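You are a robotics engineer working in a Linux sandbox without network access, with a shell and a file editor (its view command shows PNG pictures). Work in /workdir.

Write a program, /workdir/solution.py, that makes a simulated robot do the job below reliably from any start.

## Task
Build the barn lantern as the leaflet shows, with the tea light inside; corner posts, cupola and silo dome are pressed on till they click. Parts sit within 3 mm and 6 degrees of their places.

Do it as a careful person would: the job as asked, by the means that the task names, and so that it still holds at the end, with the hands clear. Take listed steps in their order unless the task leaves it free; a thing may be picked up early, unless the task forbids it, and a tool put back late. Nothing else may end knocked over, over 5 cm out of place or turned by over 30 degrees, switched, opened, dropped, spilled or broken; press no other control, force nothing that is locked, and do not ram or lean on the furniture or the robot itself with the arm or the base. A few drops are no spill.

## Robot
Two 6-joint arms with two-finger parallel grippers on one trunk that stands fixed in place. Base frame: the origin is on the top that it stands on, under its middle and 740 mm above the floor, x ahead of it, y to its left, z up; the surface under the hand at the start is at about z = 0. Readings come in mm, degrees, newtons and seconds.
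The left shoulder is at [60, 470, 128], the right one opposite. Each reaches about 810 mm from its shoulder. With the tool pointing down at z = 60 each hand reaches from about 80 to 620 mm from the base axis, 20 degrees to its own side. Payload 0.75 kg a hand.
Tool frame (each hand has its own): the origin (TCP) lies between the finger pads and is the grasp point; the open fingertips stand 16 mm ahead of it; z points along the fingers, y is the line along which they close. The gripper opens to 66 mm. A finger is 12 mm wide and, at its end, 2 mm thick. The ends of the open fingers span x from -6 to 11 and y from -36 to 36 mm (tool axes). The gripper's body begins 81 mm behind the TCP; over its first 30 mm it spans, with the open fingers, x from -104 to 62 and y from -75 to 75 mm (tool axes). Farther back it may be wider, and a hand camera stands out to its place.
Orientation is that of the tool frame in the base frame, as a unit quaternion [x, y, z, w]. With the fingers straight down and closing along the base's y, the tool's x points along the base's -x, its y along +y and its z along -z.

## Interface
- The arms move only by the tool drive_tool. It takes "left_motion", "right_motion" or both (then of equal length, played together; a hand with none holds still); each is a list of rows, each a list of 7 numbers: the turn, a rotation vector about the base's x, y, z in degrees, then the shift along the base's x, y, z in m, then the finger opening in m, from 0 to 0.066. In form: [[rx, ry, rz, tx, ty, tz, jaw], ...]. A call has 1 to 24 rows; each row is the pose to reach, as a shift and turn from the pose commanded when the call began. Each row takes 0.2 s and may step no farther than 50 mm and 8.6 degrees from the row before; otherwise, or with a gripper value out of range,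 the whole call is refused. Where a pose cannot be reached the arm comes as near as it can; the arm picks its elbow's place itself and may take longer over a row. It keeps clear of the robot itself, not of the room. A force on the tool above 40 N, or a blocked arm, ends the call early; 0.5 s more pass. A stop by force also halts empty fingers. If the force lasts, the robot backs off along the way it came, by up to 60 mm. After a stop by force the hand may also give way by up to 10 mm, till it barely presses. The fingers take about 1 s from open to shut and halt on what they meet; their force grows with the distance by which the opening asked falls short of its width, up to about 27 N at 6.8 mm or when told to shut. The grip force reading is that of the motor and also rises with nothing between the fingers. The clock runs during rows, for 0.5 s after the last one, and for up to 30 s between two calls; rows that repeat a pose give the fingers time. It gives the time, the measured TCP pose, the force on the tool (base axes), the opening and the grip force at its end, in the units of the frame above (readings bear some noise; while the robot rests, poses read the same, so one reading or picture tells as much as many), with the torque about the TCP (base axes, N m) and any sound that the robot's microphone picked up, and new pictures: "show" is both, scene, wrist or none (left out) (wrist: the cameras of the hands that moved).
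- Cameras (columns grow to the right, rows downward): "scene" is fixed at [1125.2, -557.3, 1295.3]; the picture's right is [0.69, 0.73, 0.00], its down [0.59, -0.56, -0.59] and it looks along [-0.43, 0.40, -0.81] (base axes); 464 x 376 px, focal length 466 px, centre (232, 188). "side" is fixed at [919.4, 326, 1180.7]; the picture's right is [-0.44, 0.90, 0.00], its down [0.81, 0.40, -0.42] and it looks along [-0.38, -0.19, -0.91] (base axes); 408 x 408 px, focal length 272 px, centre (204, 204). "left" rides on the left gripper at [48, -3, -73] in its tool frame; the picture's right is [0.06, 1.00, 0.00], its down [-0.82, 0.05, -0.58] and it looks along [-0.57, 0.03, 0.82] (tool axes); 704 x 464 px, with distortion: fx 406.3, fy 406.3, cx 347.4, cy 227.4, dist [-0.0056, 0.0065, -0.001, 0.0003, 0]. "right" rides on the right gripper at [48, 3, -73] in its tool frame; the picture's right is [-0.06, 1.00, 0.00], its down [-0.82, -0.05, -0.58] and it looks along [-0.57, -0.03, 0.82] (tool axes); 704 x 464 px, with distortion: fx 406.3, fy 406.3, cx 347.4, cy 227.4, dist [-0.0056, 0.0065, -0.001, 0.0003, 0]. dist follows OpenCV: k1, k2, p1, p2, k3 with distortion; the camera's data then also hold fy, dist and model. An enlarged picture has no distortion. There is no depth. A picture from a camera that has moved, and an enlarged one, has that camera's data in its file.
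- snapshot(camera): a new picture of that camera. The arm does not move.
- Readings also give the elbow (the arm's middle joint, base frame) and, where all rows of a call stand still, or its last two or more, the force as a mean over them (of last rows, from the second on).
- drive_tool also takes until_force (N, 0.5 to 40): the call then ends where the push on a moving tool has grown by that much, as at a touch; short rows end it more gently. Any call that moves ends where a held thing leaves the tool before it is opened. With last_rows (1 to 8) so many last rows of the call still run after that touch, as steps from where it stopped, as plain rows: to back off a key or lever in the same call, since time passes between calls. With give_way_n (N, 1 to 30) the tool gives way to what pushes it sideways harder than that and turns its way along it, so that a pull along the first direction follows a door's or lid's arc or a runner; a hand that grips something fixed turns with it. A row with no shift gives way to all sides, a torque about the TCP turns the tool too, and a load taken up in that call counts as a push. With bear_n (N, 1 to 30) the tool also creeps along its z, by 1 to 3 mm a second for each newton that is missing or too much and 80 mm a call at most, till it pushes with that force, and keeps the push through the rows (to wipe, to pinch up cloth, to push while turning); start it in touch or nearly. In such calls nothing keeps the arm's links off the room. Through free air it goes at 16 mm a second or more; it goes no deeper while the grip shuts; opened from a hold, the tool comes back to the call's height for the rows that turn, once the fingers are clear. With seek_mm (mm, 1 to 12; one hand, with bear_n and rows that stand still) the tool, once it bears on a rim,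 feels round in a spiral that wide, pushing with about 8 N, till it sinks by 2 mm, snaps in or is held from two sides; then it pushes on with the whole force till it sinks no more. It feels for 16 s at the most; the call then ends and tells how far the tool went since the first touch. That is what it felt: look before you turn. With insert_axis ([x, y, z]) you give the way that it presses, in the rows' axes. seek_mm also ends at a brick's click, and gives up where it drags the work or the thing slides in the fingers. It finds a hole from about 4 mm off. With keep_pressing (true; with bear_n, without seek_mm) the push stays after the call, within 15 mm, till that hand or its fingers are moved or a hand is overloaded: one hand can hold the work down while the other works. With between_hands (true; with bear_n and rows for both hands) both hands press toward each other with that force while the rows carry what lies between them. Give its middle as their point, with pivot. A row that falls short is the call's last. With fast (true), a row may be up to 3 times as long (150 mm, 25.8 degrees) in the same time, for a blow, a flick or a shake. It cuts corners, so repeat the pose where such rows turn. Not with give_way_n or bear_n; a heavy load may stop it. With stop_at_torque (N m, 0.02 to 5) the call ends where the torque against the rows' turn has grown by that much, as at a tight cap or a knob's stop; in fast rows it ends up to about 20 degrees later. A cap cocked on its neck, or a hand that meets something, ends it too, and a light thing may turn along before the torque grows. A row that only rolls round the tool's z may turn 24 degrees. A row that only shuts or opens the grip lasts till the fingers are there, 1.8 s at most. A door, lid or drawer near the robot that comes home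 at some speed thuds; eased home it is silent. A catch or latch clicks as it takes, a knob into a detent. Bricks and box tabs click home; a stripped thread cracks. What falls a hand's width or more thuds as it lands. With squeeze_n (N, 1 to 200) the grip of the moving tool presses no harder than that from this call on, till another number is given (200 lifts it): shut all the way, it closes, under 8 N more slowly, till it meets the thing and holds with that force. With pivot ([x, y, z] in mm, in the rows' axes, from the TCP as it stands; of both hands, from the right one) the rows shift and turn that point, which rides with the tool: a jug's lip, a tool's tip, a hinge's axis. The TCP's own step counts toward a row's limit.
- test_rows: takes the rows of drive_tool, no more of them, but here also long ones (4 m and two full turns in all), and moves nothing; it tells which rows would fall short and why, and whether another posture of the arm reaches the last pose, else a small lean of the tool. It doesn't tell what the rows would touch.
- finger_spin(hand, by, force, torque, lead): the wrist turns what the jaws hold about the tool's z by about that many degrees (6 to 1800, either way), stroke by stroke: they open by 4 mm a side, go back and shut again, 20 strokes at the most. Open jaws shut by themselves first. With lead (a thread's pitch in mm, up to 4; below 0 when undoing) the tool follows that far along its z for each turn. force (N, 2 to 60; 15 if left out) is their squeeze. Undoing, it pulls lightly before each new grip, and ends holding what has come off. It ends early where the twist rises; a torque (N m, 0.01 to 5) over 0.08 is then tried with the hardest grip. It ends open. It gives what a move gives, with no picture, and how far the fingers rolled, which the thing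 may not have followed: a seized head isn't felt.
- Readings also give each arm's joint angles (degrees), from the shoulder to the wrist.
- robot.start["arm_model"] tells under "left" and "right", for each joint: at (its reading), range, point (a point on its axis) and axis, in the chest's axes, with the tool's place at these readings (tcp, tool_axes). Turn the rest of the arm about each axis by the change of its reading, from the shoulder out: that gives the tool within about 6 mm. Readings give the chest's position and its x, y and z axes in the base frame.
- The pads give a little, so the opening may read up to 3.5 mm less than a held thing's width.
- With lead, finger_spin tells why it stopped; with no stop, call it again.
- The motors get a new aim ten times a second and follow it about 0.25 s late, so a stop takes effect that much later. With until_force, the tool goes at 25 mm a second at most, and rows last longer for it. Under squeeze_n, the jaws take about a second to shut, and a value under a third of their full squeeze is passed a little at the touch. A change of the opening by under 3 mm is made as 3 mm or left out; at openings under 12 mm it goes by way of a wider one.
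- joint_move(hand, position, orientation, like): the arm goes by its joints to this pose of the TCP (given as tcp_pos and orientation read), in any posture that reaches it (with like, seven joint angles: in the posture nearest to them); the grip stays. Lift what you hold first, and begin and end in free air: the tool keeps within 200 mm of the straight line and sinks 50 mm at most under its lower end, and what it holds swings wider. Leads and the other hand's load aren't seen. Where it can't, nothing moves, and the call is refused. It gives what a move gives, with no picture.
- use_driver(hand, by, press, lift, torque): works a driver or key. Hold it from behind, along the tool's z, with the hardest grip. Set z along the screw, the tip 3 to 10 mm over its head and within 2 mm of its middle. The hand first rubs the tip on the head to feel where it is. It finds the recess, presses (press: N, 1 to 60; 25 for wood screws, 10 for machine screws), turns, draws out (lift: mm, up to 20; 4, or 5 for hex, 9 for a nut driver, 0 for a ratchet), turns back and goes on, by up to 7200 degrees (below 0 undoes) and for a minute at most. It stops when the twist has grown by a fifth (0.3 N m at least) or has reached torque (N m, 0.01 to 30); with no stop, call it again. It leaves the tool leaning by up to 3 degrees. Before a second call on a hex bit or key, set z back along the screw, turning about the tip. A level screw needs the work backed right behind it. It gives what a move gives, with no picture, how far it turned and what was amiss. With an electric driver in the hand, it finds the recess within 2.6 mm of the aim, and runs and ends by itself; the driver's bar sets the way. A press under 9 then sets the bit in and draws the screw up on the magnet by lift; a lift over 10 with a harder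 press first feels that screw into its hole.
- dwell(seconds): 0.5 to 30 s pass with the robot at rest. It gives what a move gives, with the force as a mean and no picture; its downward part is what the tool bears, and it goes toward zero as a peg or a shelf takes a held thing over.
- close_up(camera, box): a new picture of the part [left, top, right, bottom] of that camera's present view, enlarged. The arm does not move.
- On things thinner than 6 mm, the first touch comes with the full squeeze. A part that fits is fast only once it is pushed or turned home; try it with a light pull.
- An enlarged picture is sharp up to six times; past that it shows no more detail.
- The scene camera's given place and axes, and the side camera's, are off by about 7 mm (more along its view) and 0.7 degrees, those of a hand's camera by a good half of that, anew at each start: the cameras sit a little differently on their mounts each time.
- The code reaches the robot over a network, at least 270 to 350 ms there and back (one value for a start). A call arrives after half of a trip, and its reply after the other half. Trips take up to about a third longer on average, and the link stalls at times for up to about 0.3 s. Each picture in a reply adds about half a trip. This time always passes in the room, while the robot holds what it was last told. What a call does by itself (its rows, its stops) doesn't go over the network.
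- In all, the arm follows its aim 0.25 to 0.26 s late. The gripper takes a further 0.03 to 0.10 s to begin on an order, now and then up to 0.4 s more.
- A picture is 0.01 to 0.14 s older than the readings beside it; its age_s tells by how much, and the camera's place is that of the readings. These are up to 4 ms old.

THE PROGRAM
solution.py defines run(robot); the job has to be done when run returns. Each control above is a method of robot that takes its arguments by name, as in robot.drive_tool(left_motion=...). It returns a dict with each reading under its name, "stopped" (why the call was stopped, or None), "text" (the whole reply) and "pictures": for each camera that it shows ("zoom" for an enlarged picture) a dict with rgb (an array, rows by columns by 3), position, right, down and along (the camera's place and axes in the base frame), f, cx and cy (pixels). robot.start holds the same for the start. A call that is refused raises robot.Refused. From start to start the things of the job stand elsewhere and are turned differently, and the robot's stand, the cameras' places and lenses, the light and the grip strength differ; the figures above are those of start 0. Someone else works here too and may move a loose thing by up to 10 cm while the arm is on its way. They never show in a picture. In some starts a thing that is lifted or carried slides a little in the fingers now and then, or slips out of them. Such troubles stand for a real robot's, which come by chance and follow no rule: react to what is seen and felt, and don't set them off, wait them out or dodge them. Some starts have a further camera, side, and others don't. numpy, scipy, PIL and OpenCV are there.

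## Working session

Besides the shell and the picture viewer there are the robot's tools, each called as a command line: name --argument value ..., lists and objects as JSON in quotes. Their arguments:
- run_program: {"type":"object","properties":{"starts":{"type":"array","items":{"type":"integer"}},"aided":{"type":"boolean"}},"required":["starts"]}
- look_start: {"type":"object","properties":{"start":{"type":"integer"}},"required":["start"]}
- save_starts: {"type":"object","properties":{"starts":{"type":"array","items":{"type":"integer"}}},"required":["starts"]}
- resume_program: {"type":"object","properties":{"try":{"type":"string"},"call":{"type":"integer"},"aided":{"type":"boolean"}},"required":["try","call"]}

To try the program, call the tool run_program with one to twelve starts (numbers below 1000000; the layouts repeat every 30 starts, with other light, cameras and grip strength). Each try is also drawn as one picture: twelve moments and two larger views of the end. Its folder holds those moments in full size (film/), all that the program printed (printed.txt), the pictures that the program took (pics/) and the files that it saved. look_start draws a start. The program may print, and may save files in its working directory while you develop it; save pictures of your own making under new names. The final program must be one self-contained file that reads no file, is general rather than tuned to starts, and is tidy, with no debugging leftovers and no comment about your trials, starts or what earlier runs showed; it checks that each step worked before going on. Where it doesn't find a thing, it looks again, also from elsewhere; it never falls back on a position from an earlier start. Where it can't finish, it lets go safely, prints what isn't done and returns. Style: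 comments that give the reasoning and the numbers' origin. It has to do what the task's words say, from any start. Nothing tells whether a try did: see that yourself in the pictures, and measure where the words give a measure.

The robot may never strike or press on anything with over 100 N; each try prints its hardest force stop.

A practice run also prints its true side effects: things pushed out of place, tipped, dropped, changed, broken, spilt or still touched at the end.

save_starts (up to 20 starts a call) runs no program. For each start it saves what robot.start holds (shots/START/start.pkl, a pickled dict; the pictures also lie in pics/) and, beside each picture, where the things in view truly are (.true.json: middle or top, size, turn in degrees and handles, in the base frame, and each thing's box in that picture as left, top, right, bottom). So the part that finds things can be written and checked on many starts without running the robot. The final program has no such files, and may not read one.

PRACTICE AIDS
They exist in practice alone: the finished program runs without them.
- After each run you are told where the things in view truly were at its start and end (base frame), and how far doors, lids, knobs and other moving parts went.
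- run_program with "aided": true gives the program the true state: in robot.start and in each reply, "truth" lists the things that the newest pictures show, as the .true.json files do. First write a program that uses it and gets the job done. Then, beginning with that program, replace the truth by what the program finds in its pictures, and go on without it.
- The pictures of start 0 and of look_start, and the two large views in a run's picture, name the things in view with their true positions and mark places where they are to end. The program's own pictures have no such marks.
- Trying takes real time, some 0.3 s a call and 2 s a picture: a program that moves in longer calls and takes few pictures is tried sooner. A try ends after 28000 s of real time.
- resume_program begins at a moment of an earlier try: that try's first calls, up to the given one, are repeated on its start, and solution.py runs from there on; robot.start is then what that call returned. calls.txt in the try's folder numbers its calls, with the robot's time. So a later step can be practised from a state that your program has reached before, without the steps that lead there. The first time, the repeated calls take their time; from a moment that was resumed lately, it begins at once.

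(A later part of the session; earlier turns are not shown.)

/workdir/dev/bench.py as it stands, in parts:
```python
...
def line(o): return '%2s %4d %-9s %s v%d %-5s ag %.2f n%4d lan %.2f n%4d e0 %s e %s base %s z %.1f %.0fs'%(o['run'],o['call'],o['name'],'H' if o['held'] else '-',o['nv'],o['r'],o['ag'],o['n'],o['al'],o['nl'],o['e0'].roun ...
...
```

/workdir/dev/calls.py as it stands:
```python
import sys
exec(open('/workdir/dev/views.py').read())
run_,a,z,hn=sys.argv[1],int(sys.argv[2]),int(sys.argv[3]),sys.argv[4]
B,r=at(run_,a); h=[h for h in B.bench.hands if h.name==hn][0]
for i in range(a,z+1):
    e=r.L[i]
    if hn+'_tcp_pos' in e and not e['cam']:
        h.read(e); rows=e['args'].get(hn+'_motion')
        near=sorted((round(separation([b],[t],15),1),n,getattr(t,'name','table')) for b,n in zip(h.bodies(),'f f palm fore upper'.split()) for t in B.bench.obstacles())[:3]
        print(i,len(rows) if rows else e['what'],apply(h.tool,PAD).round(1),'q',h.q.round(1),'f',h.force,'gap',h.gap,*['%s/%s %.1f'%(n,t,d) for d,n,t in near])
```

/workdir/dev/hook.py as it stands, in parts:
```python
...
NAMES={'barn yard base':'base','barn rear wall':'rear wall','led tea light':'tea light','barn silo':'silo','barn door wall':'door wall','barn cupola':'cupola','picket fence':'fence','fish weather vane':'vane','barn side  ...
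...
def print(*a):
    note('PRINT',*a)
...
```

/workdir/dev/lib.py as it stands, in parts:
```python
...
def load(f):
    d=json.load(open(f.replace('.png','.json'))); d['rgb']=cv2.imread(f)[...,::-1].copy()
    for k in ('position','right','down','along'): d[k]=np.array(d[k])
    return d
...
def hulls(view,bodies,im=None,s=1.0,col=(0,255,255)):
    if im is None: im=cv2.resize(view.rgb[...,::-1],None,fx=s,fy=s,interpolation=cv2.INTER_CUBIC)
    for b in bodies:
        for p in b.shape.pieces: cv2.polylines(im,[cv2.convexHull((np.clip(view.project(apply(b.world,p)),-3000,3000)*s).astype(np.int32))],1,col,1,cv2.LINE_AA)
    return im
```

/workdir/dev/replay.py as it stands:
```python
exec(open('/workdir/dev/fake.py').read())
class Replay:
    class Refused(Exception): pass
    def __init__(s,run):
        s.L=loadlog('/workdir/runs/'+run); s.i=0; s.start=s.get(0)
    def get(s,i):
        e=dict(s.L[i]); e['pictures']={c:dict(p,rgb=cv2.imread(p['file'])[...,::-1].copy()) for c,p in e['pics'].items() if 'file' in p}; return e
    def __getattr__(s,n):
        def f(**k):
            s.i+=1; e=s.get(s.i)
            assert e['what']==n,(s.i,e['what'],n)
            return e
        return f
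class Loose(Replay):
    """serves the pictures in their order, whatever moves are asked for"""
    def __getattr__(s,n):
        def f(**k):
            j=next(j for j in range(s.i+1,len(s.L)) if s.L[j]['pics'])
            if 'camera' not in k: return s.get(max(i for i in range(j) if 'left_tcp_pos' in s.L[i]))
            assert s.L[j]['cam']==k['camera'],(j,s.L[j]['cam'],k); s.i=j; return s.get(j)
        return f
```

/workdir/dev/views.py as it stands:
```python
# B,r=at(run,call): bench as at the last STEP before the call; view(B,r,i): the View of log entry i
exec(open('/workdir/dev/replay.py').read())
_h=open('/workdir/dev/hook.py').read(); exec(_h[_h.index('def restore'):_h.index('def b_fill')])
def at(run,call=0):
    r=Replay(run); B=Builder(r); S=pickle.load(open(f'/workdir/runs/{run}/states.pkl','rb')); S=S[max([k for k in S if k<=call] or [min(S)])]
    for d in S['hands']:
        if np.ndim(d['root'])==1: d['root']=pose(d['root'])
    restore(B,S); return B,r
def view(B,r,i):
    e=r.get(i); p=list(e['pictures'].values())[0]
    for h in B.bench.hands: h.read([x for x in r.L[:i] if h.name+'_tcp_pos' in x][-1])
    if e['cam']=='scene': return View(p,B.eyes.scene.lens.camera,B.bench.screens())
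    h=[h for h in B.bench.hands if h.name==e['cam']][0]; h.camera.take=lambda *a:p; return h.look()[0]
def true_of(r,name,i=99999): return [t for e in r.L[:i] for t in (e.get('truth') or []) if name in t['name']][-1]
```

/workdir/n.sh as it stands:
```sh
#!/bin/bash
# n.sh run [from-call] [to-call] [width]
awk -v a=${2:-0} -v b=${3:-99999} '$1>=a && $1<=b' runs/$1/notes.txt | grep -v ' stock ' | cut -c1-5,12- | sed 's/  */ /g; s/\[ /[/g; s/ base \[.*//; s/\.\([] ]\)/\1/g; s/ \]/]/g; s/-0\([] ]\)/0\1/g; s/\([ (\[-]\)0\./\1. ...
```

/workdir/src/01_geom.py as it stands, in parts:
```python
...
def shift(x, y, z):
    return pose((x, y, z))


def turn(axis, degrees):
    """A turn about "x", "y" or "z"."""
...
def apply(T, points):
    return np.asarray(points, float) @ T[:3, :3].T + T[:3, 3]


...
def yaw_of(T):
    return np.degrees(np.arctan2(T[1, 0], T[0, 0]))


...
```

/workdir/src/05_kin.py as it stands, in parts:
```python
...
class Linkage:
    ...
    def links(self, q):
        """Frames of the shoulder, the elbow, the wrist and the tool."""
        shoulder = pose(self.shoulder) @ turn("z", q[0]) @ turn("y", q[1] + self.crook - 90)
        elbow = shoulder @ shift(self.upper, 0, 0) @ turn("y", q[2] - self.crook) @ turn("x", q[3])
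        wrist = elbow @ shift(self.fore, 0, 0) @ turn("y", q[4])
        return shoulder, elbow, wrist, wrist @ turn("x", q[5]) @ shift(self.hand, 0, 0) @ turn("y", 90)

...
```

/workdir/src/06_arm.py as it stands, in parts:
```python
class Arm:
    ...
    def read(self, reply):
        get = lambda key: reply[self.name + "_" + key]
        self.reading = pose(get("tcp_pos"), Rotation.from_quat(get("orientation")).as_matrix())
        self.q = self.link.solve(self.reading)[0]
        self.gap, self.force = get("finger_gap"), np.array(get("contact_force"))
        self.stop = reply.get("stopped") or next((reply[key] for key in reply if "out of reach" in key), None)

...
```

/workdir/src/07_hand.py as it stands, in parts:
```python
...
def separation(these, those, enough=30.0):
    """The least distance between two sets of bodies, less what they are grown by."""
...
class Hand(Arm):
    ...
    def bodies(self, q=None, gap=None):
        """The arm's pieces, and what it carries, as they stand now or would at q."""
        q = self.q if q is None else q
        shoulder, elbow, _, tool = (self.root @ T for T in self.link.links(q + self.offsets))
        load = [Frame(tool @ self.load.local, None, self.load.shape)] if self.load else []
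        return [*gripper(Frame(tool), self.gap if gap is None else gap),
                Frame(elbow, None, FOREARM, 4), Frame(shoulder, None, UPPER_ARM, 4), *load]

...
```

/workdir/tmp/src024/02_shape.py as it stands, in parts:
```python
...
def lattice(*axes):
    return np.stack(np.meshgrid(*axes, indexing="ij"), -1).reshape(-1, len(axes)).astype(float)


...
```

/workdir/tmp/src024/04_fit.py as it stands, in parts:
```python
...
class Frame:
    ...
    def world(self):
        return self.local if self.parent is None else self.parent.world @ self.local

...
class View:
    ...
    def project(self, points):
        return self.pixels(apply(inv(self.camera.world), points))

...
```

run_program --starts '[31,32,33,36,38,40,42,46]' --aided true

```text
start 31: the program ran to its end; ended at 12 s after 5 calls; force stops 0; side effects: none; picture: runs/024_start31/film.png
truly, at the start (base frame, mm): barn yard base middle [533.0, -11.0, 7.0], turned 94.0 degrees; led tea light middle [685.0, -313.0, 23.0], turned -44.0 degrees; barn side wall middle [561.0, -219.0, 40.0], turned 91.0 degrees; barn side wall middle [548.0, 195.0, 40.0], turned 93.0 degrees; barn door wall middle [523.0, -346.0, 60.0], turned 91.0 degrees; barn rear wall middle [501.0, 319.0, 60.0], turned 93.0 degrees; barn roof middle [448.0, -241.0, 43.0], turned 91.0 degrees; fish weather vane middle [368.0, 97.0, 15.0], turned 151.0 degrees; barn silo middle [446.0, 293.0, 58.0], turned -18.0 degrees; picket fence middle [473.0, 186.0, 28.0], turned 93.0 degrees; barn corner post middle [634.0, -377.0, 45.0], turned 91.0 degrees; barn corner post middle [609.0, 358.0, 45.0], turned 93.0 degrees; barn corner post middle [633.0, -322.0, 45.0], turned 91.0 degrees; barn corner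 post middle [612.0, 303.0, 45.0], turned 93.0 degrees; barn cupola middle [344.0, 289.0, 14.0], turned -73.0 degrees; silo dome middle [667.0, 149.0, 18.0], turned -118.0 degrees
truly, at the end (base frame, mm): barn yard base middle [533.0, -11.0, 7.0], turned 94.0 degrees; led tea light middle [685.0, -313.0, 23.0], turned -44.0 degrees; barn side wall middle [561.0, -219.0, 40.0], turned 91.0 degrees; barn side wall middle [548.0, 195.0, 40.0], turned 93.0 degrees; barn door wall middle [523.0, -346.0, 60.0], turned 91.0 degrees; barn rear wall middle [501.0, 319.0, 60.0], turned 93.0 degrees; barn roof middle [448.0, -241.0, 43.0], turned 91.0 degrees; fish weather vane middle [368.0, 97.0, 15.0], turned 151.0 degrees; barn silo middle [446.0, 293.0, 58.0], turned -18.0 degrees; picket fence middle [473.0, 186.0, 28.0], turned 93.0 degrees; barn corner post middle [634.0, -377.0, 45.0], turned 91.0 degrees; barn corner post middle [609.0, 358.0, 45.0], turned 93.0 degrees; barn corner post middle [633.0, -322.0, 45.0], turned 91.0 degrees; barn corner post middle [612.0, 303.0, 45.0], turned 93.0 degrees; barn cupola middle [344.0, 289.0, 14.0], turned -73.0 degrees; silo dome middle [667.0, 149.0, 18.0], turned -118.0 degrees
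seats 0 setbacks 0
cpu 1 wall 9

start 32: the program ran to its end; ended at 2131 s after 1181 calls; force stops 0; side effects: none; picture: runs/024_start32/film.png
truly, at the start (base frame, mm): barn yard base middle [467.0, 89.0, 7.0], turned -103.0 degrees; led tea light middle [541.0, -277.0, 27.0], turned -129.0 degrees; barn side wall middle [517.0, -151.0, 40.0], turned 90.0 degrees; barn side wall middle [558.0, 292.0, 40.0], turned 83.0 degrees; barn door wall middle [477.0, -278.0, 60.0], turned 90.0 degrees; barn rear wall middle [533.0, 423.0, 60.0], turned 83.0 degrees; barn roof middle [406.0, -135.0, 43.0], turned -31.0 degrees; fish weather vane middle [413.0, 272.0, 23.0], turned 158.0 degrees; barn silo middle [586.0, 447.0, 58.0], turned 169.0 degrees; picket fence middle [483.0, 296.0, 28.0], turned 83.0 degrees; barn corner post middle [587.0, -311.0, 45.0], turned 90.0 degrees; barn corner post middle [646.0, 443.0, 45.0], turned 83.0 degrees; barn corner post middle [587.0, -256.0, 45.0], turned 90.0 degrees; barn corner post middle [640.0, 388.0, 45.0], turned 83.0 degrees; barn cupola middle [364.0, 324.0, 14.0], turned 173.0 degrees; silo dome middle [659.0, 319.0, 20.0], turned -125.0 degrees
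truly, at the end (base frame, mm): barn yard base middle [406.0, 68.0, 7.0], turned 77.0 degrees; led tea light middle [401.0, 40.0, 24.0], turned -100.0 degrees; barn side wall middle [391.0, 0.0, 47.0], turned -13.0 degrees; barn side wall middle [409.0, 82.0, 47.0], turned -12.0 degrees; barn door wall middle [445.0, 31.0, 67.0], turned -102.0 degrees; barn rear wall middle [355.0, 51.0, 67.0], turned 78.0 degrees; barn roof middle [398.0, 41.0, 107.0], turned 78.0 degrees; fish weather vane middle [399.0, 42.0, 173.0], turned 78.0 degrees; barn silo middle [398.0, 133.0, 55.0], turned -102.0 degrees; picket fence middle [467.0, 118.0, 25.0], turned -103.0 degrees; barn corner post middle [346.0, 10.0, 42.0], turned 168.0 degrees; barn corner post middle [454.0, 72.0, 42.0], turned -12.0 degrees; barn corner post middle [436.0, -10.0, 42.0], turned 77.0 degrees; barn corner post middle [364.0, 92.0, 42.0], turned -103.0 degrees; barn cupola middle [398.0, 41.0, 152.0], turned 59.0 degrees; silo dome middle [398.0, 133.0, 109.0], turned -101.0 degrees
seats 15 setbacks 0
cpu 207 wall 2896

start 33: the program ran to its end; ended at 2149 s after 1213 calls; force stops 0; side effects: none; picture: runs/024_start33/film.png
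truly, at the start (base frame, mm): barn yard base middle [534.0, 102.0, 7.0], turned -157.0 degrees; led tea light middle [613.0, -121.0, 27.0], turned 135.0 degrees; barn side wall middle [525.0, -128.0, 40.0], turned 99.0 degrees; barn side wall middle [483.0, 282.0, 40.0], turned 96.0 degrees; barn door wall middle [504.0, -260.0, 60.0], turned 99.0 degrees; barn rear wall middle [431.0, 404.0, 60.0], turned 96.0 degrees; barn roof middle [416.0, -165.0, 43.0], turned 99.0 degrees; fish weather vane middle [265.0, 309.0, 15.0], turned -5.0 degrees; barn silo middle [362.0, 414.0, 58.0], turned 71.0 degrees; picket fence middle [409.0, 269.0, 28.0], turned 96.0 degrees; barn corner post middle [618.0, -276.0, 45.0], turned 99.0 degrees; barn corner post middle [537.0, 448.0, 45.0], turned 96.0 degrees; barn corner post middle [610.0, -222.0, 45.0], turned 99.0 degrees; barn corner post middle [542.0, 393.0, 45.0], turned 96.0 degrees; barn cupola middle [320.0, 181.0, 14.0], turned -130.0 degrees; silo dome middle [532.0, 271.0, 20.0], turned -116.0 degrees
truly, at the end (base frame, mm): barn yard base middle [379.0, 27.0, 7.0], turned 100.0 degrees; led tea light middle [384.0, -1.0, 24.0], turned -173.0 degrees; barn side wall middle [392.0, -42.0, 47.0], turned 10.0 degrees; barn side wall middle [377.0, 40.0, 47.0], turned 10.0 degrees; barn door wall middle [429.0, 7.0, 67.0], turned -80.0 degrees; barn rear wall middle [339.0, -9.0, 67.0], turned 100.0 degrees; barn roof middle [384.0, -1.0, 107.0], turned -80.0 degrees; fish weather vane middle [384.0, -1.0, 173.0], turned 100.0 degrees; barn silo middle [347.0, 83.0, 55.0], turned 34.0 degrees; picket fence middle [416.0, 96.0, 25.0], turned -80.0 degrees; barn corner post middle [346.0, -51.0, 42.0], turned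 100.0 degrees; barn corner post middle [331.0, 32.0, 42.0], turned 10.0 degrees; barn corner post middle [437.0, -34.0, 42.0], turned 100.0 degrees; barn corner post middle [422.0, 49.0, 42.0], turned 10.0 degrees; barn cupola middle [384.0, -1.0, 152.0], turned 172.0 degrees; silo dome middle [347.0, 83.0, 109.0], turned 179.0 degrees
seats 15 setbacks 0
cpu 203 wall 2841

start 36: the program ran to its end; ended at 2458 s after 1330 calls; force stops 0; side effects: none; picture: runs/024_start36/film.png
truly, at the start (base frame, mm): barn yard base middle [470.0, -111.0, 7.0], turned -169.0 degrees; led tea light middle [413.0, -416.0, 27.0], turned -69.0 degrees; barn side wall middle [411.0, -321.0, 40.0], turned 87.0 degrees; barn side wall middle [543.0, 93.0, 40.0], turned 75.0 degrees; barn door wall middle [365.0, -446.0, 60.0], turned 87.0 degrees; barn rear wall middle [537.0, 226.0, 60.0], turned 75.0 degrees; barn roof middle [313.0, -296.0, 43.0], turned -83.0 degrees; fish weather vane middle [336.0, 65.0, 4.0], turned 124.0 degrees; barn silo middle [448.0, 222.0, 58.0], turned -110.0 degrees; picket fence middle [470.0, 107.0, 28.0], turned 75.0 degrees; barn corner post middle [474.0, -484.0, 45.0], turned 87.0 degrees; barn corner post middle [652.0, 229.0, 45.0], turned 75.0 degrees; barn corner post middle [476.0, -429.0, 45.0], turned 87.0 degrees; barn corner post middle [638.0, 176.0, 45.0], turned 75.0 degrees; barn cupola middle [347.0, 171.0, 14.0], turned 20.0 degrees; silo dome middle [646.0, 20.0, 18.0], turned -123.0 degrees
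truly, at the end (base frame, mm): barn yard base middle [370.0, -78.0, 7.0], turned -19.0 degrees; led tea light middle [343.0, -68.0, 24.0], turned 14.0 degrees; barn side wall middle [383.0, -83.0, 47.0], turned 71.0 degrees; barn side wall middle [304.0, -56.0, 47.0], turned 71.0 degrees; barn door wall middle [329.0, -112.0, 67.0], turned 161.0 degrees; barn rear wall middle [359.0, -26.0, 67.0], turned 161.0 degrees; barn roof middle [344.0, -69.0, 107.0], turned -19.0 degrees; fish weather vane middle [344.0, -69.0, 173.0], turned -19.0 degrees; barn silo middle [435.0, -77.0, 55.0], turned 104.0 degrees; picket fence middle [412.0, -144.0, 25.0], turned 160.0 degrees; barn corner post middle [368.0, -126.0, 42.0], turned 69.0 degrees; barn corner post middle [319.0, -12.0, 42.0], turned -20.0 degrees; barn corner post middle [289.0, -99.0, 42.0], turned 161.0 degrees; barn corner post middle [398.0, -39.0, 42.0], turned -19.0 degrees; barn cupola middle [344.0, -69.0, 152.0], turned -41.0 degrees; silo dome middle [435.0, -77.0, 109.0], turned 137.0 degrees
seats 15 setbacks 0
cpu 315 wall 3386

start 38: the program ran to its end; ended at 2556 s after 1414 calls; force stops 5, the hardest at 53 N; side effects: none; picture: runs/024_start38/film.png
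truly, at the start (base frame, mm): barn yard base middle [436.0, 150.0, 7.0], turned -2.0 degrees; led tea light middle [571.0, -38.0, 27.0], turned -28.0 degrees; barn side wall middle [533.0, -65.0, 40.0], turned 93.0 degrees; barn side wall middle [472.0, 358.0, 40.0], turned 100.0 degrees; barn door wall middle [499.0, -194.0, 60.0], turned 93.0 degrees; barn rear wall middle [411.0, 476.0, 60.0], turned 100.0 degrees; barn roof middle [421.0, -91.0, 43.0], turned 93.0 degrees; fish weather vane middle [282.0, 331.0, 15.0], turned -16.0 degrees; barn silo middle [352.0, 486.0, 58.0], turned 48.0 degrees; picket fence middle [399.0, 340.0, 28.0], turned 100.0 degrees; barn corner post middle [611.0, -222.0, 45.0], turned 93.0 degrees; barn corner post middle [513.0, 527.0, 45.0], turned 100.0 degrees; barn corner post middle [608.0, -167.0, 45.0], turned 93.0 degrees; barn corner post middle [523.0, 473.0, 45.0], turned 100.0 degrees; barn cupola middle [286.0, 286.0, 14.0], turned 152.0 degrees; silo dome middle [576.0, 299.0, 17.0], turned -25.0 degrees
truly, at the end (base frame, mm): barn yard base middle [372.0, 77.0, 7.0], turned 24.0 degrees; led tea light middle [348.0, 66.0, 24.0], turned 107.0 degrees; barn side wall middle [309.0, 47.0, 47.0], turned 114.0 degrees; barn side wall middle [385.0, 82.0, 47.0], turned -66.0 degrees; barn door wall middle [366.0, 23.0, 67.0], turned 24.0 degrees; barn rear wall middle [328.0, 107.0, 67.0], turned 24.0 degrees; barn roof middle [347.0, 65.0, 107.0], turned -156.0 degrees; fish weather vane middle [347.0, 66.0, 173.0], turned 24.0 degrees; barn silo middle [419.0, 122.0, 55.0], turned -30.0 degrees; picket fence middle [399.0, 340.0, 28.0], turned 100.0 degrees; barn corner post middle [328.0, 6.0, 42.0], turned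 -156.0 degrees; barn corner post middle [290.0, 90.0, 42.0], turned 114.0 degrees; barn corner post middle [404.0, 41.0, 42.0], turned 115.0 degrees; barn corner post middle [366.0, 124.0, 42.0], turned 114.0 degrees; barn cupola middle [347.0, 65.0, 152.0], turned 50.0 degrees; silo dome middle [557.0, 264.0, 11.0], turned 61.0 degrees
seats 13 setbacks 16
cpu 273 wall 3408

start 40: the program ran to its end; ended at 2136 s after 1265 calls; force stops 0; side effects: none; picture: runs/024_start40/film.png
truly, at the start (base frame, mm): barn yard base middle [568.0, 6.0, 7.0], turned -25.0 degrees; led tea light middle [438.0, -318.0, 27.0], turned -41.0 degrees; barn side wall middle [543.0, -175.0, 40.0], turned 83.0 degrees; barn side wall middle [584.0, 212.0, 40.0], turned 81.0 degrees; barn door wall middle [488.0, -297.0, 60.0], turned 83.0 degrees; barn rear wall middle [565.0, 344.0, 60.0], turned 81.0 degrees; barn roof middle [428.0, -182.0, 43.0], turned 83.0 degrees; fish weather vane middle [310.0, 309.0, 15.0], turned -35.0 degrees; barn silo middle [510.0, 395.0, 58.0], turned 107.0 degrees; picket fence middle [510.0, 220.0, 28.0], turned 81.0 degrees; barn corner post middle [594.0, -342.0, 45.0], turned 83.0 degrees; barn corner post middle [679.0, 359.0, 45.0], turned 81.0 degrees; barn corner post middle [600.0, -288.0, 45.0], turned 83.0 degrees; barn corner post middle [670.0, 305.0, 45.0], turned 81.0 degrees; barn cupola middle [369.0, 333.0, 14.0], turned -56.0 degrees; silo dome middle [672.0, 171.0, 20.0], turned -40.0 degrees
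truly, at the end (base frame, mm): barn yard base middle [409.0, 44.0, 7.0], turned 81.0 degrees; led tea light middle [405.0, 17.0, 24.0], turned 29.0 degrees; barn side wall middle [399.0, -25.0, 47.0], turned -9.0 degrees; barn side wall middle [412.0, 58.0, 47.0], turned 171.0 degrees; barn door wall middle [450.0, 9.0, 67.0], turned -99.0 degrees; barn rear wall middle [360.0, 24.0, 67.0], turned 81.0 degrees; barn roof middle [405.0, 17.0, 107.0], turned -99.0 degrees; fish weather vane middle [406.0, 17.0, 173.0], turned 81.0 degrees; barn silo middle [398.0, 108.0, 55.0], turned 62.0 degrees; picket fence middle [467.0, 98.0, 25.0], turned 81.0 degrees; barn corner post middle [353.0, -18.0, 42.0], turned -9.0 degrees; barn corner post middle [366.0, 65.0, 42.0], turned -10.0 degrees; barn corner post middle [444.0, -32.0, 42.0], turned 81.0 degrees; barn corner post middle [457.0, 51.0, 42.0], turned -11.0 degrees; barn cupola middle [405.0, 17.0, 152.0], turned 95.0 degrees; silo dome middle [398.0, 108.0, 109.0], turned 162.0 degrees
seats 15 setbacks 2
cpu 177 wall 2839

start 42: the program ran to its end; ended at 2221 s after 1233 calls; force stops 0; side effects: none; picture: runs/024_start42/film.png
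truly, at the start (base frame, mm): barn yard base middle [484.0, 27.0, 7.0], turned 97.0 degrees; led tea light middle [635.0, -207.0, 27.0], turned 67.0 degrees; barn side wall middle [535.0, -165.0, 40.0], turned 92.0 degrees; barn side wall middle [504.0, 224.0, 40.0], turned 92.0 degrees; barn door wall middle [500.0, -294.0, 60.0], turned 92.0 degrees; barn rear wall middle [459.0, 350.0, 60.0], turned 92.0 degrees; barn roof middle [423.0, -189.0, 43.0], turned 92.0 degrees; fish weather vane middle [247.0, 293.0, 15.0], turned -37.0 degrees; barn silo middle [527.0, 376.0, 58.0], turned 92.0 degrees; picket fence middle [429.0, 216.0, 28.0], turned 92.0 degrees; barn corner post middle [611.0, -323.0, 45.0], turned 92.0 degrees; barn corner post middle [568.0, 386.0, 45.0], turned 92.0 degrees; barn corner post middle [609.0, -268.0, 45.0], turned 92.0 degrees; barn corner post middle [570.0, 331.0, 45.0], turned 92.0 degrees; barn cupola middle [332.0, 248.0, 22.0], turned -7.0 degrees; silo dome middle [621.0, 204.0, 18.0], turned -53.0 degrees
truly, at the end (base frame, mm): barn yard base middle [384.0, 19.0, 7.0], turned 83.0 degrees; led tea light middle [382.0, -8.0, 24.0], turned 60.0 degrees; barn side wall middle [377.0, -51.0, 47.0], turned -7.0 degrees; barn side wall middle [386.0, 33.0, 47.0], turned 174.0 degrees; barn door wall middle [427.0, -14.0, 67.0], turned 83.0 degrees; barn rear wall middle [336.0, -3.0, 67.0], turned 83.0 degrees; barn roof middle [381.0, -9.0, 107.0], turned 83.0 degrees; fish weather vane middle [381.0, -8.0, 173.0], turned 83.0 degrees; barn silo middle [370.0, 83.0, 55.0], turned 114.0 degrees; picket fence middle [439.0, 75.0, 25.0], turned 83.0 degrees; barn corner post middle [331.0, -45.0, 42.0], turned 84.0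 degrees; barn corner post middle [340.0, 38.0, 42.0], turned -7.0 degrees; barn corner post middle [422.0, -56.0, 42.0], turned 84.0 degrees; barn corner post middle [432.0, 28.0, 42.0], turned -6.0 degrees; barn cupola middle [381.0, -9.0, 152.0], turned 60.0 degrees; silo dome middle [370.0, 83.0, 109.0], turned -58.0 degrees
seats 15 setbacks 1
cpu 191 wall 2935

start 46: the program ran to its end; ended at 2368 s after 1347 calls; force stops 0; side effects: none; picture: runs/024_start46/film.png
truly, at the start (base frame, mm): barn yard base middle [582.0, 93.0, 7.0], turned -82.0 degrees; led tea light middle [567.0, -204.0, 27.0], turned -106.0 degrees; barn side wall middle [541.0, -113.0, 40.0], turned 100.0 degrees; barn side wall middle [527.0, 288.0, 40.0], turned 94.0 degrees; barn door wall middle [524.0, -245.0, 60.0], turned 100.0 degrees; barn rear wall middle [479.0, 412.0, 60.0], turned 94.0 degrees; barn roof middle [441.0, -231.0, 43.0], turned 4.0 degrees; fish weather vane middle [310.0, 376.0, 4.0], turned -95.0 degrees; barn silo middle [441.0, 548.0, 21.0], turned 2.0 degrees; picket fence middle [453.0, 278.0, 28.0], turned 94.0 degrees; barn corner post middle [638.0, -259.0, 45.0], turned 100.0 degrees; barn corner post middle [587.0, 452.0, 45.0], turned 94.0 degrees; barn corner post middle [628.0, -204.0, 45.0], turned 100.0 degrees; barn corner post middle [591.0, 397.0, 45.0], turned 94.0 degrees; barn cupola middle [393.0, 307.0, 22.0], turned -107.0 degrees; silo dome middle [624.0, 332.0, 20.0], turned -143.0 degrees
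truly, at the end (base frame, mm): barn yard base middle [401.0, 73.0, 7.0], turned 83.0 degrees; led tea light middle [397.0, 46.0, 24.0], turned -20.0 degrees; barn side wall middle [392.0, 4.0, 47.0], turned -7.0 degrees; barn side wall middle [403.0, 86.0, 47.0], turned -7.0 degrees; barn door wall middle [443.0, 38.0, 67.0], turned 83.0 degrees; barn rear wall middle [352.0, 50.0, 67.0], turned 83.0 degrees; barn roof middle [398.0, 44.0, 107.0], turned -97.0 degrees; fish weather vane middle [398.0, 44.0, 173.0], turned 83.0 degrees; barn silo middle [388.0, 136.0, 55.0], turned -171.0 degrees; picket fence middle [457.0, 128.0, 25.0], turned 83.0 degrees; barn corner post middle [438.0, -3.0, 42.0], turned 173.0 degrees; barn corner post middle [357.0, 92.0, 42.0], turned 83.0 degrees; barn corner post middle [346.0, 9.0, 42.0], turned 173.0 degrees; barn corner post middle [448.0, 81.0, 42.0], turned 82.0 degrees; barn cupola middle [398.0, 44.0, 152.0], turned 93.0 degrees; silo dome middle [388.0, 136.0, 109.0], turned 94.0 degrees
seats 15 setbacks 1
cpu 291 wall 3172
```

```bash
cd /workdir; for r in runs/024_*; do echo == $r; grep -E "PRINT|TRAY|STOP|SEEK|EXC|FAILED|thud" $r/notes.txt | cut -c1-330 | sed 's/(the readings.*//'; done
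```

```text
== runs/024_start31
   1    1.4 PRINT Giving up: the right arm has stopped: row 3 (row 3: joint 5 at its end (1 is at the shoulder); short by 4.0 mm and 0.0 degrees).
   5   11.7 PRINT Not done: a tea light is not in its place.
   5   11.7 PRINT Not done: a post is not in its place.
   5   11.7 PRINT Not done: a post is not in its place.
   5   11.7 PRINT Not done: a post is not in its place.
   5   11.7 PRINT Not done: a post is not in its place.
   5   11.7 PRINT Not done: a side wall is not in its place.
   5   11.7 PRINT Not done: a side wall is not in its place.
   5   11.7 PRINT Not done: a rear wall is not in its place.
   5   11.7 PRINT Not done: a door wall is not in its place.
   5   11.7 PRINT Not done: a roof is not in its place.
   5   11.7 PRINT Not done: a cupola is not in its place.
   5   11.7 PRINT Not done: a vane is not in its place.
   5   11.7 PRINT Not done: a silo is not in its place.
   5   11.7 PRINT Not done: a dome is not in its place.
   5   11.7 PRINT Not done: a fence is not in its place.
== runs/024_start32
== runs/024_start33
== runs/024_start36
== runs/024_start38
 207  505.0 STOP stopped in row 6 (left hand): the force on the tool passed its limit at 40 N 
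 207  505.0 PRINT Setback: the left arm has stopped: stopped in row 6 (left hand): the force on the tool passed its limit at 40 N 
 208  506.5 STOP stopped in row 3 (left hand): the force on the tool passed its limit at 53 N 
 211  509.3 STOP stopped in row 3 (left hand): the force on the tool passed its limit at 42 N 
 211  509.3 PRINT Setback: the left arm has stopped: stopped in row 3 (left hand): the force on the tool passed its limit at 42 N 
 212  510.8 STOP stopped in row 3 (left hand): the force on the tool passed its limit at 46 N 
 215  513.7 STOP stopped in row 3 (left hand): the force on the tool passed its limit at 44 N 
 215  513.7 PRINT Setback: the left arm has stopped: stopped in row 3 (left hand): the force on the tool passed its limit at 44 N 
 890 1602.4 STOP stopped in row 24 (left hand): the arm was blocked (upper arm on something outside); the commanded pose is now the measured one
 890 1602.4 PRINT Setback: the left arm has stopped: stopped in row 24 (left hand): the arm was blocked (upper arm on something outside); the commanded pose is now the measured one.
 951 1706.6   gauge roof FAILED ag 0.62 v4 t7 chg [-0.  0. -0.  0.  0.  0.] err [2.8 3.  9. ] tilt 1/0 seat [ 3.9  0.4  8.6 -0.1 -1.4  0.4] base [0. 0. 0.]
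 962 1737.6   gauge roof FAILED ag 0.48 v4 t7 chg [-0.  0. -0.  0.  0.  0.] err [2.8 3.  9. ] tilt 1/0 seat [ 3.9  0.4  8.6 -0.1 -1.4  0.4] base [0. 0. 0.]
 969 1753.8 PRINT Setback: the roof doesn't sit in its place.
 977 1776.2 STOP stopped in row 24 (left hand): the arm was blocked (upper arm on something outside); the commanded pose is now the measured one
 977 1776.2 PRINT Setback: the left arm has stopped: stopped in row 24 (left hand): the arm was blocked (upper arm on something outside); the commanded pose is now the measured one.
1304 2314.8 STOP stopped in row 15 (left hand): the held thing left the tool; the commanded pose is now the measured one
1305 2316.8 PRINT Setback: the dome has slipped out of the left hand.
1309 2322.5 SEEK dome
1333 2366.6 PRINT Setback: no hand can take the dome to its seat.
1342 2384.7 PRINT Setback: no hand can take the dome to its seat.
1352 2407.2 PRINT Setback: no hand can take the dome to its seat.
1362 2429.8 PRINT Setback: no hand can take the dome to its seat.
1372 2452.4 PRINT Setback: no hand can take the dome to its seat.
1382 2474.9 PRINT Setback: no hand can take the dome to its seat.
1392 2497.9 PRINT Setback: no hand can take the dome to its seat.
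1402 2520.4 PRINT Setback: no hand can take the dome to its seat.
1412 2543.1 PRINT Setback: no hand can take the dome to its seat.
1414 2555.5 PRINT Giving up: the dome can't be fitted.
1414 2555.5 PRINT Not done: a dome is not in its place.
1414 2555.5 PRINT Not done: a fence is not in its place.
== runs/024_start40
 695 1220.9 PRINT Setback: the seat of the door wall has got out of reach.
 706 1253.7 PRINT Setback: the seat of the door wall has got out of reach.
== runs/024_start42
1075 1938.7 PRINT Setback: the left arm has stopped: row 1 (row 1: joint 6 at its end (1 is at the shoulder); short by 6.0 mm and 1.0 degrees).
== runs/024_start46
 186  468.7 PRINT Setback: something near the tea light has been moved.
 190  484.1 SEEK roof
```

View /workdir/runs/024_start38/film.png

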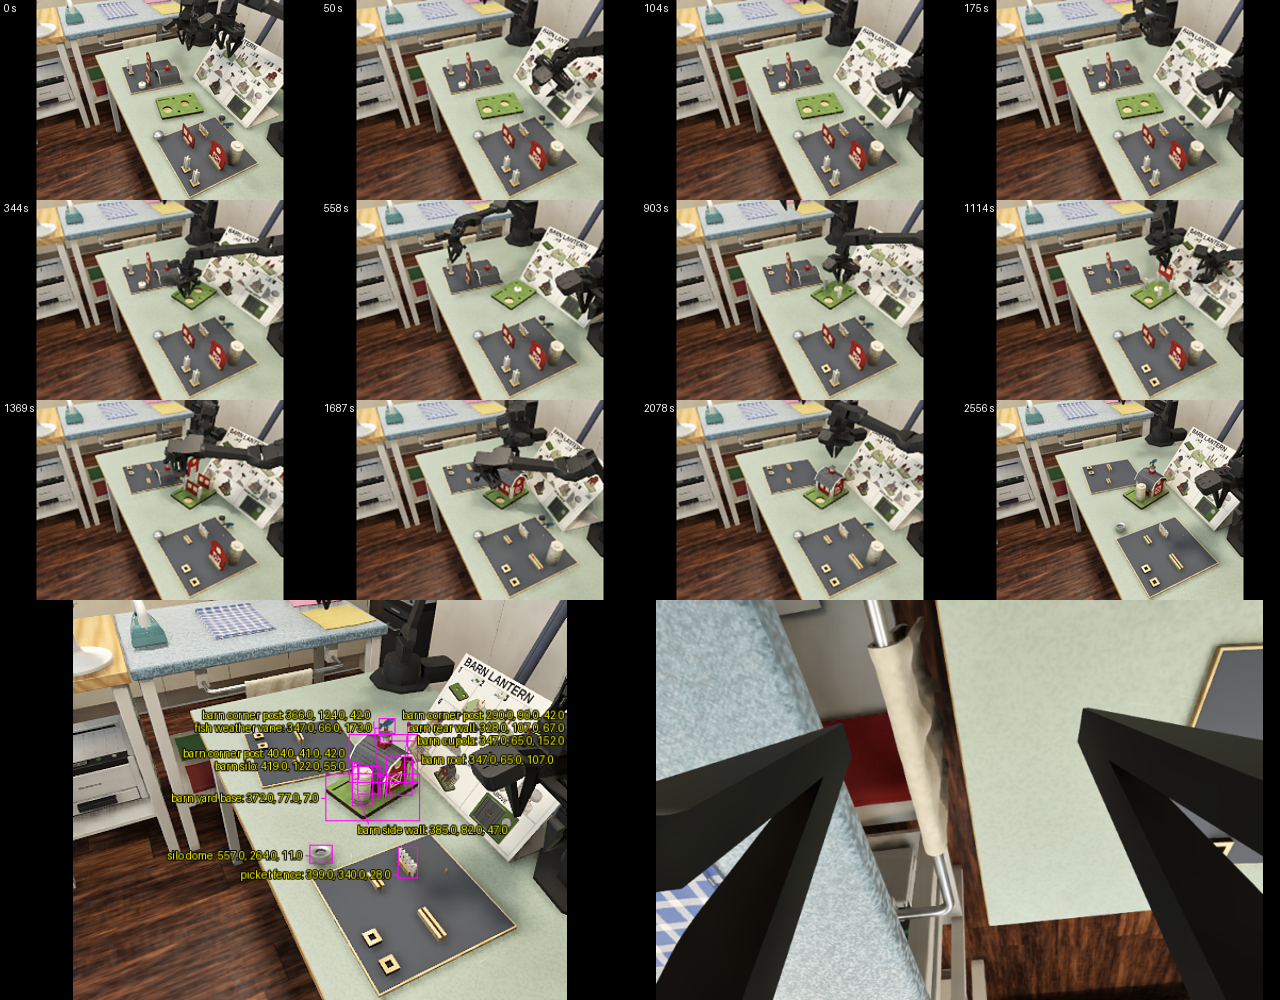

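```bash
cd /workdir && export OMP_NUM_THREADS=1; ./n.sh 024_start38 185 235 200; python3 dev/calls.py 024_start38 200 219 left | sed 's/  */ /g'; ./n.sh 024_start38 880 900 200;  python3 dev/calls.py 024_start38 888 892 left | sed 's/  */ /g';  python3 dev/calls.py 024_start38 976 979 left | sed 's/  */ /g'; python3 - <<'E'
import pickle
for s in 31,38:
    L=pickle.load(open(f'/workdir/runs/024_start{s}/log.pkl','rb'))
    for h in 'left','right': print(s,h,L[0][h+'_tcp_pos'],L[0][h+'_joint angles'],L[0]['arm_model'][h]['point'][1])
print(L[0]['arm_model']['left']['range'],L[0]['chest position'])
E
```

```text
 187 sink (-.4 -.8 10.6) (.4 .0 8.7) (-.5 -.9 6.2) (.0 -.1 3.9) f4
 193 sink (.0 -.1 3.9) (-.5 .2 .9 p1) (-.0 .6 -.3 p1) (.4 .7 -.4 p1) (.6 .7 -.4 p3) (.7 .8 -.5 p5) (.7 .8 -.5 p7) f12
 197 gauge tea light ag .90 v4 t2 chg [.2 0 -.2 1.5 0 -.9] err [.2 1 .4] tilt 0/0 seat [1 .1 -.4 .3 .2 0]
 204 gauge tea light ag .91 v4 t2 chg [.9 -.4 -.1 .1 .3 -.1] err [-.1 0 .5] tilt 1/0 seat [1 .1 -.3 .5 .4 0]
 204 DONE tea light [1 .1 -.3 .5 .4 0]
 204 STEP post 4
 207 STOP stopped in row 6 (left hand): the force on the tool passed its limit at 40 N (the readings are from after the stop); the commanded pose is now the measured one
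 207 PRINT Setback: the left arm has stopped: stopped in row 6 (left hand): the force on the tool passed its limit at 40 N (the readings are from after the stop); the commanded pose is now the measure
 208 STOP stopped in row 3 (left hand): the force on the tool passed its limit at 53 N (the readings are from after the stop); the commanded pose is now the measured one
 208 STEP post 4
 211 STOP stopped in row 3 (left hand): the force on the tool passed its limit at 42 N (the readings are from after the stop); the commanded pose is now the measured one
 211 PRINT Setback: the left arm has stopped: stopped in row 3 (left hand): the force on the tool passed its limit at 42 N (the readings are from after the stop); the commanded pose is now the measure
 212 STOP stopped in row 3 (left hand): the force on the tool passed its limit at 46 N (the readings are from after the stop); the commanded pose is now the measured one
 212 STEP post 4
 215 STOP stopped in row 3 (left hand): the force on the tool passed its limit at 44 N (the readings are from after the stop); the commanded pose is now the measured one
 215 PRINT Setback: the left arm has stopped: stopped in row 3 (left hand): the force on the tool passed its limit at 44 N (the readings are from after the stop); the commanded pose is now the measure
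 220 STEP post 4
 229 gauge post ag .96 v4 t2 chg [-.3 -.4 0 -.1 .1 0] err [-.4 1.4 -.6] tilt 0/0
 229 CARRY post right cost .65 slant 20 from [608 -166 44] to [368 55 42] 
200 9 [299.4 51. 60.3] q [-74.4 58.7 38.6 37.4 117. 50.5] f [-2.5 19.3 0.3] gap 23.2 f/base 15.0 f/base 15.0 f/cupola 15.0
207 24 [285. 77.2 94.7] q [-75.2 44. 58.4 35. 109.5 42.4] f [-2.8 12.9 -2.3] gap 23.2 f/base 15.0 f/base 15.0 f/cupola 15.0
208 24 [285.2 78.7 101.5] q [-75.2 41.2 61.3 34.5 107.1 40.2] f [ 3. -9.5 -4.6] gap 23.2 f/base 15.0 f/base 15.0 f/cupola 15.0
211 24 [285.6 78.6 101.6] q [-75.2 40.5 62.3 34.5 105.9 38.2] f [ 1.4 -2.3 -1.2] gap 23.2 f/base 15.0 f/base 15.0 f/cupola 15.0
212 24 [286.1 78.8 102.6] q [-75.3 38.8 64.5 34.4 103.6 35.7] f [ 0. 1.5 -3.3] gap 23.2 f/base 15.0 f/base 15.0 f/cupola 15.0
215 24 [287.8 82.1 104.7] q [-74.9 37.8 65.7 34.2 102.8 33.7] f [-3. 11.8 -0.4] gap 23.2 f/base 15.0 f/base 15.0 f/cupola 15.0
216 24 [347.5 402.6 219.5] q [-22.1 -4.3 96.1 12.2 99.4 17.6] f [ 7.3 -2.7 3. ] gap 23.2 f/base 15.0 f/base 15.0 f/cupola 15.0
217 10 [323.7 515.3 264.3] q [ 9.1 -15.9 97.5 0.5 98.4 9.7] f [ 7.2 -0.1 5.1] gap 23.2 f/base 15.0 f/base 15.0 f/cupola 15.0
218 joint_move [321.9 517. 265.4] q [ 9.7 -15.9 97.3 0.2 99. 9.6] f [-4.9 -1.9 -6.1] gap 23.2 f/base 15.0 f/base 15.0 f/cupola 15.0
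219 drive_tool [321.9 516.9 265.5] q [ 9.7 -15.9 97.2 0.2 99. 9.6] f [-4.8 -1.4 -6.1] gap 23.2 f/base 15.0 f/base 15.0 f/cupola 15.0
 880 picked roof gap 22.80 off [-.5 -1.2 -1.4]
 890 STOP stopped in row 24 (left hand): the arm was blocked (upper arm on something outside); the commanded pose is now the measured one
 890 PRINT Setback: the left arm has stopped: stopped in row 24 (left hand): the arm was blocked (upper arm on something outside); the commanded pose is now the measured one.
889 24 [367. 602.9 355.5] q [ 27. -44. 127.3 -14.8 23.9 20.6] f [ 0. 0.7 -4.9] gap 66.1 f/base 15.0 f/base 15.0 f/cupola 15.0
890 24 [ 33.1 729.7 505.3] q [100.3 -55.9 117. -15.4 24.2 21.2] f [0.2 3. 1.5] gap 66.1 f/base 15.0 f/base 15.0 f/cupola 15.0
891 drive_tool [ 35.6 730.4 505.2] q [ 99.4 -55.8 116.9 -14.4 24.2 19.8] f [0.2 1. 1.3] gap 66.1 f/base 15.0 f/base 15.0 f/cupola 15.0
892 drive_tool [ 35.6 730.4 505.2] q [ 99.4 -55.8 116.9 -14.4 24.2 19.8] f [1.1 1.3 0.9] gap 66.1 f/base 15.0 f/base 15.0 f/cupola 15.0
977 24 [277. 40.9 181.3] q [-79.9 35.4 55.8 43. 105.3 -46.8] f [-0.2 2.1 0.4] gap 66.1 f/base 15.0 f/base 15.0 f/cupola 15.0
978 24 [356.3 487. 261.2] q [-0.7 -9.2 91.8 5.4 99.5 3.6] f [ 6.6 -0.6 4.6] gap 66.1 f/base 15.0 f/base 15.0 f/cupola 15.0
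979 4 [326.6 518.1 265.2] q [ 9.8 -15.4 96.8 0.2 98.3 9.9] f [ 6.7 -0.1 5.1] gap 66.1 f/base 15.0 f/base 15.0 f/cupola 15.0
31 left [329.4, 713.2, 200.4] [-42.0, 1.9, 0.0, 93.1, -0.1, 86.6, -41.8] [60.0, 470.0, 0.0]
31 right [332.5, -114.7, 254.2] [52.5, 20.3, 0.0, 57.2, 0.1, 104.0, 52.0] [60.0, -470.0, 0.0]
38 left [289.8, 204.1, 301.6] [49.2, 1.0, 0.0, 74.6, 0.0, 105.6, 49.0] [60.0, 470.0, 0.0]
38 right [348.4, -41.6, 209.7] [56.0, 38.5, 0.0, 35.2, 0.1, 107.7, 55.4] [60.0, -470.0, 0.0]
[[-175.0, 175.0], [-104.0, 70.0], [0.0, 0.0], [2.0, 178.0], [-175.0, 175.0], [-105.0, 126.0], [-175.0, 175.0]] [-0.0, -0.0, 128.0]
```

```bash
cd /workdir && cat > tmp/a1.py <<'E'
exec(open('/workdir/dev/views.py').read())
B,r=at('024_start38',210); b=B.bench
print('leaflet',b.leaflet.world[:3,3],yaw_of(b.leaflet.world))
print([(t['name'],t.get('centre'),t.get('size'),t.get('yaw')) for t in {t['name']:t for e in r.L for t in e.get('truth') or []}.values() if t['name'] not in NAMES])
ims=[]
for i in [j for j in range(1,12) if r.L[j]['cam']=='scene'][:1]+[210,214]:
    v=view(B,r,i); h=b.hands[1]
    im=hulls(v,[b.leaflet],s=1.5); im=hulls(v,h.bodies(),im,s=1.5,col=(255,255,0)); ims.append(im)
    print(i,[(n,round(separation([x],[b.leaflet],100),1)) for x,n in zip(h.bodies(),'f f palm fore upper'.split())],[T[:3,3].round() for T in h.link.links(h.q+h.offsets)])
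cv2.imwrite('tmp/a.png',np.hstack([cv2.resize(i,(696,564)) for i in ims[:2]]))
E
OMP_NUM_THREADS=1 python3 tmp/a1.py; ls runs/024_start38/film runs/024_start38/pics | head -30
```

```text
leaflet [133.47  12.13  -0.  ] 8.384789161807989
[('barn yard base', [372.0, 77.0, 7.0], [196.0, 136.0, 14.0], 24.0)]
7 [('f', 100), ('f', 100), ('palm', 100), ('fore', 100), ('upper', 100)] [array([ 60., 470., 128.]), array([ 40., 467., 433.]), array([333., 517., 477.]), array([330., 518., 277.])]
210 [('f', np.float64(69.0)), ('f', 100), ('palm', np.float64(33.0)), ('fore', np.float64(61.3)), ('upper', np.float64(61.5))] [array([ 60., 470., 128.]), array([122., 235., 313.]), array([197., -48., 247.]), array([279.,  69., 107.])]
214 [('f', np.float64(69.3)), ('f', 100), ('palm', np.float64(33.5)), ('fore', np.float64(61.4)), ('upper', np.float64(61.7))] [array([ 60., 470., 128.]), array([120., 242., 323.]), array([194., -40., 252.]), array([280.,  69., 109.])]
runs/024_start38/film:
00_0s.png
01_50s.png
02_104s.png
03_175s.png
04_344s.png
05_558s.png
06_903s.png
07_1114s.png
08_1369s.png
09_1687s.png
10_2078s.png
11_2556s.png

runs/024_start38/pics:
000_left.json
000_left.png
000_right.json
000_right.png
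000_scene.json
000_scene.png
000_side.json
000_side.png
009_scene.json
009_scene.png
010_zoom.json
010_zoom.png
011_zoom.json
011_zoom.png
012_zoom.json
```

View /workdir/tmp/a.png

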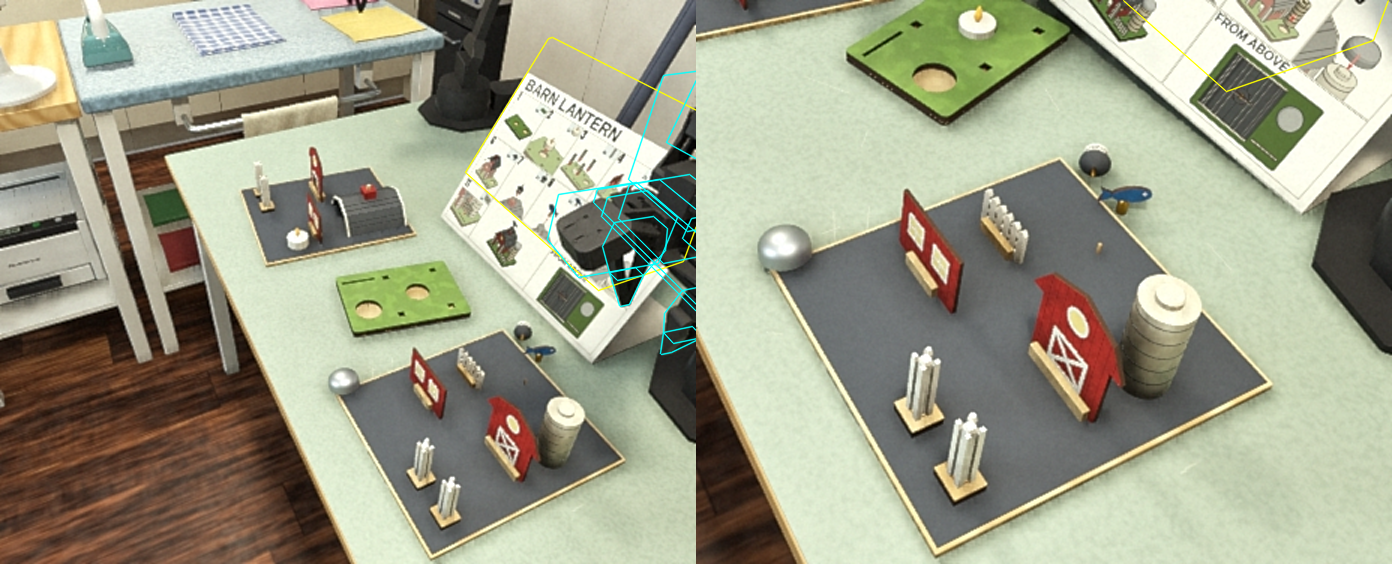

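```bash
cd /workdir && cat > tmp/a1.py <<'E'
exec(open('/workdir/dev/views.py').read())
for f in sorted(glob.glob('runs/02[1-4]_*/states.pkl'),key=lambda f:int(f.split('start')[1].split('/')[0])%30):
    S=pickle.load(open(f,'rb'))
    if S: T=S[min(S)]['things'][1][0]; print(f[5:16],T[:2,3].round(),round(yaw_of(T)),end=' | ')
B,r=at('023_start11',200); b=B.bench; best=[]
S=b.leaflet.world@shift(0,0,4)@turn('y',60)@turn('z',90)
G=lattice(np.arange(320,-20,-.5),np.arange(-230,230,.5))[:,::-1]; P=apply(S,np.c_[G,0*G[:,0]])
i=[j for j in range(1,12) if r.L[j]['cam']=='scene'][2]; v=view(B,r,i)
im=cv2.remap(v.rgb[...,::-1],v.project(P).reshape(680,920,2).astype('f4'),None,cv2.INTER_CUBIC)
for x in range(-200,201,50): cv2.putText(im,str(x),(int((x+230)*2),676),0,.4,(0,0,255)); cv2.line(im,(int((x+230)*2),660),(int((x+230)*2),680),(0,0,255))
for y in range(0,301,50): cv2.putText(im,str(y),(0,int((320-y)*2)),0,.4,(0,0,255)); cv2.line(im,(0,int((320-y)*2)),(30,int((320-y)*2)),(0,0,255))
cv2.imwrite('tmp/a.png',im)
E
OMP_NUM_THREADS=1 python3 tmp/a1.py
```

```text
023_start30 [291. -16.] -7 | 021_start1/ [320. -56.] 6 | 024_start32 [293.  47.] -6 | 023_start3/ [285. -11.] 5 | 024_start33 [285. -11.] 5 | 022_start4/ [282. -16.] -10 | 021_start4/ [282. -17.] -10 | 023_start35 [272.  52.] -4 | 022_start6/ [ 233. -115.] -16 | 021_start6/ [ 233. -115.] -16 | 024_start36 [ 233. -115.] -16 | 023_start37 [290.  71.] 11 | 024_start38 [133.  12.] 8 | 023_start9/ [268.  23.] -9 | 024_start40 [308.  14.] -12 | 023_start11 [287. -19.] -5 | 024_start42 [263.  40.] 5 | 022_start13 [307. -16.] 10 | 021_start13 [307. -16.] 10 | 021_start14 [309. -34.] -8 | 022_start14 [309. -34.] -8 | 021_start15 [278. 116.] 4 | 024_start46 [304.  53.] 2 | 021_start16 [304.  53.] 2 | 022_start16 [304.  53.] 2 |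 023_start17 [274. -97.] -12 | 023_start18 [256. 137.] 4 | 021_start19 [319. -69.] 5 | 022_start19 [319. -69.] 5 | 
```

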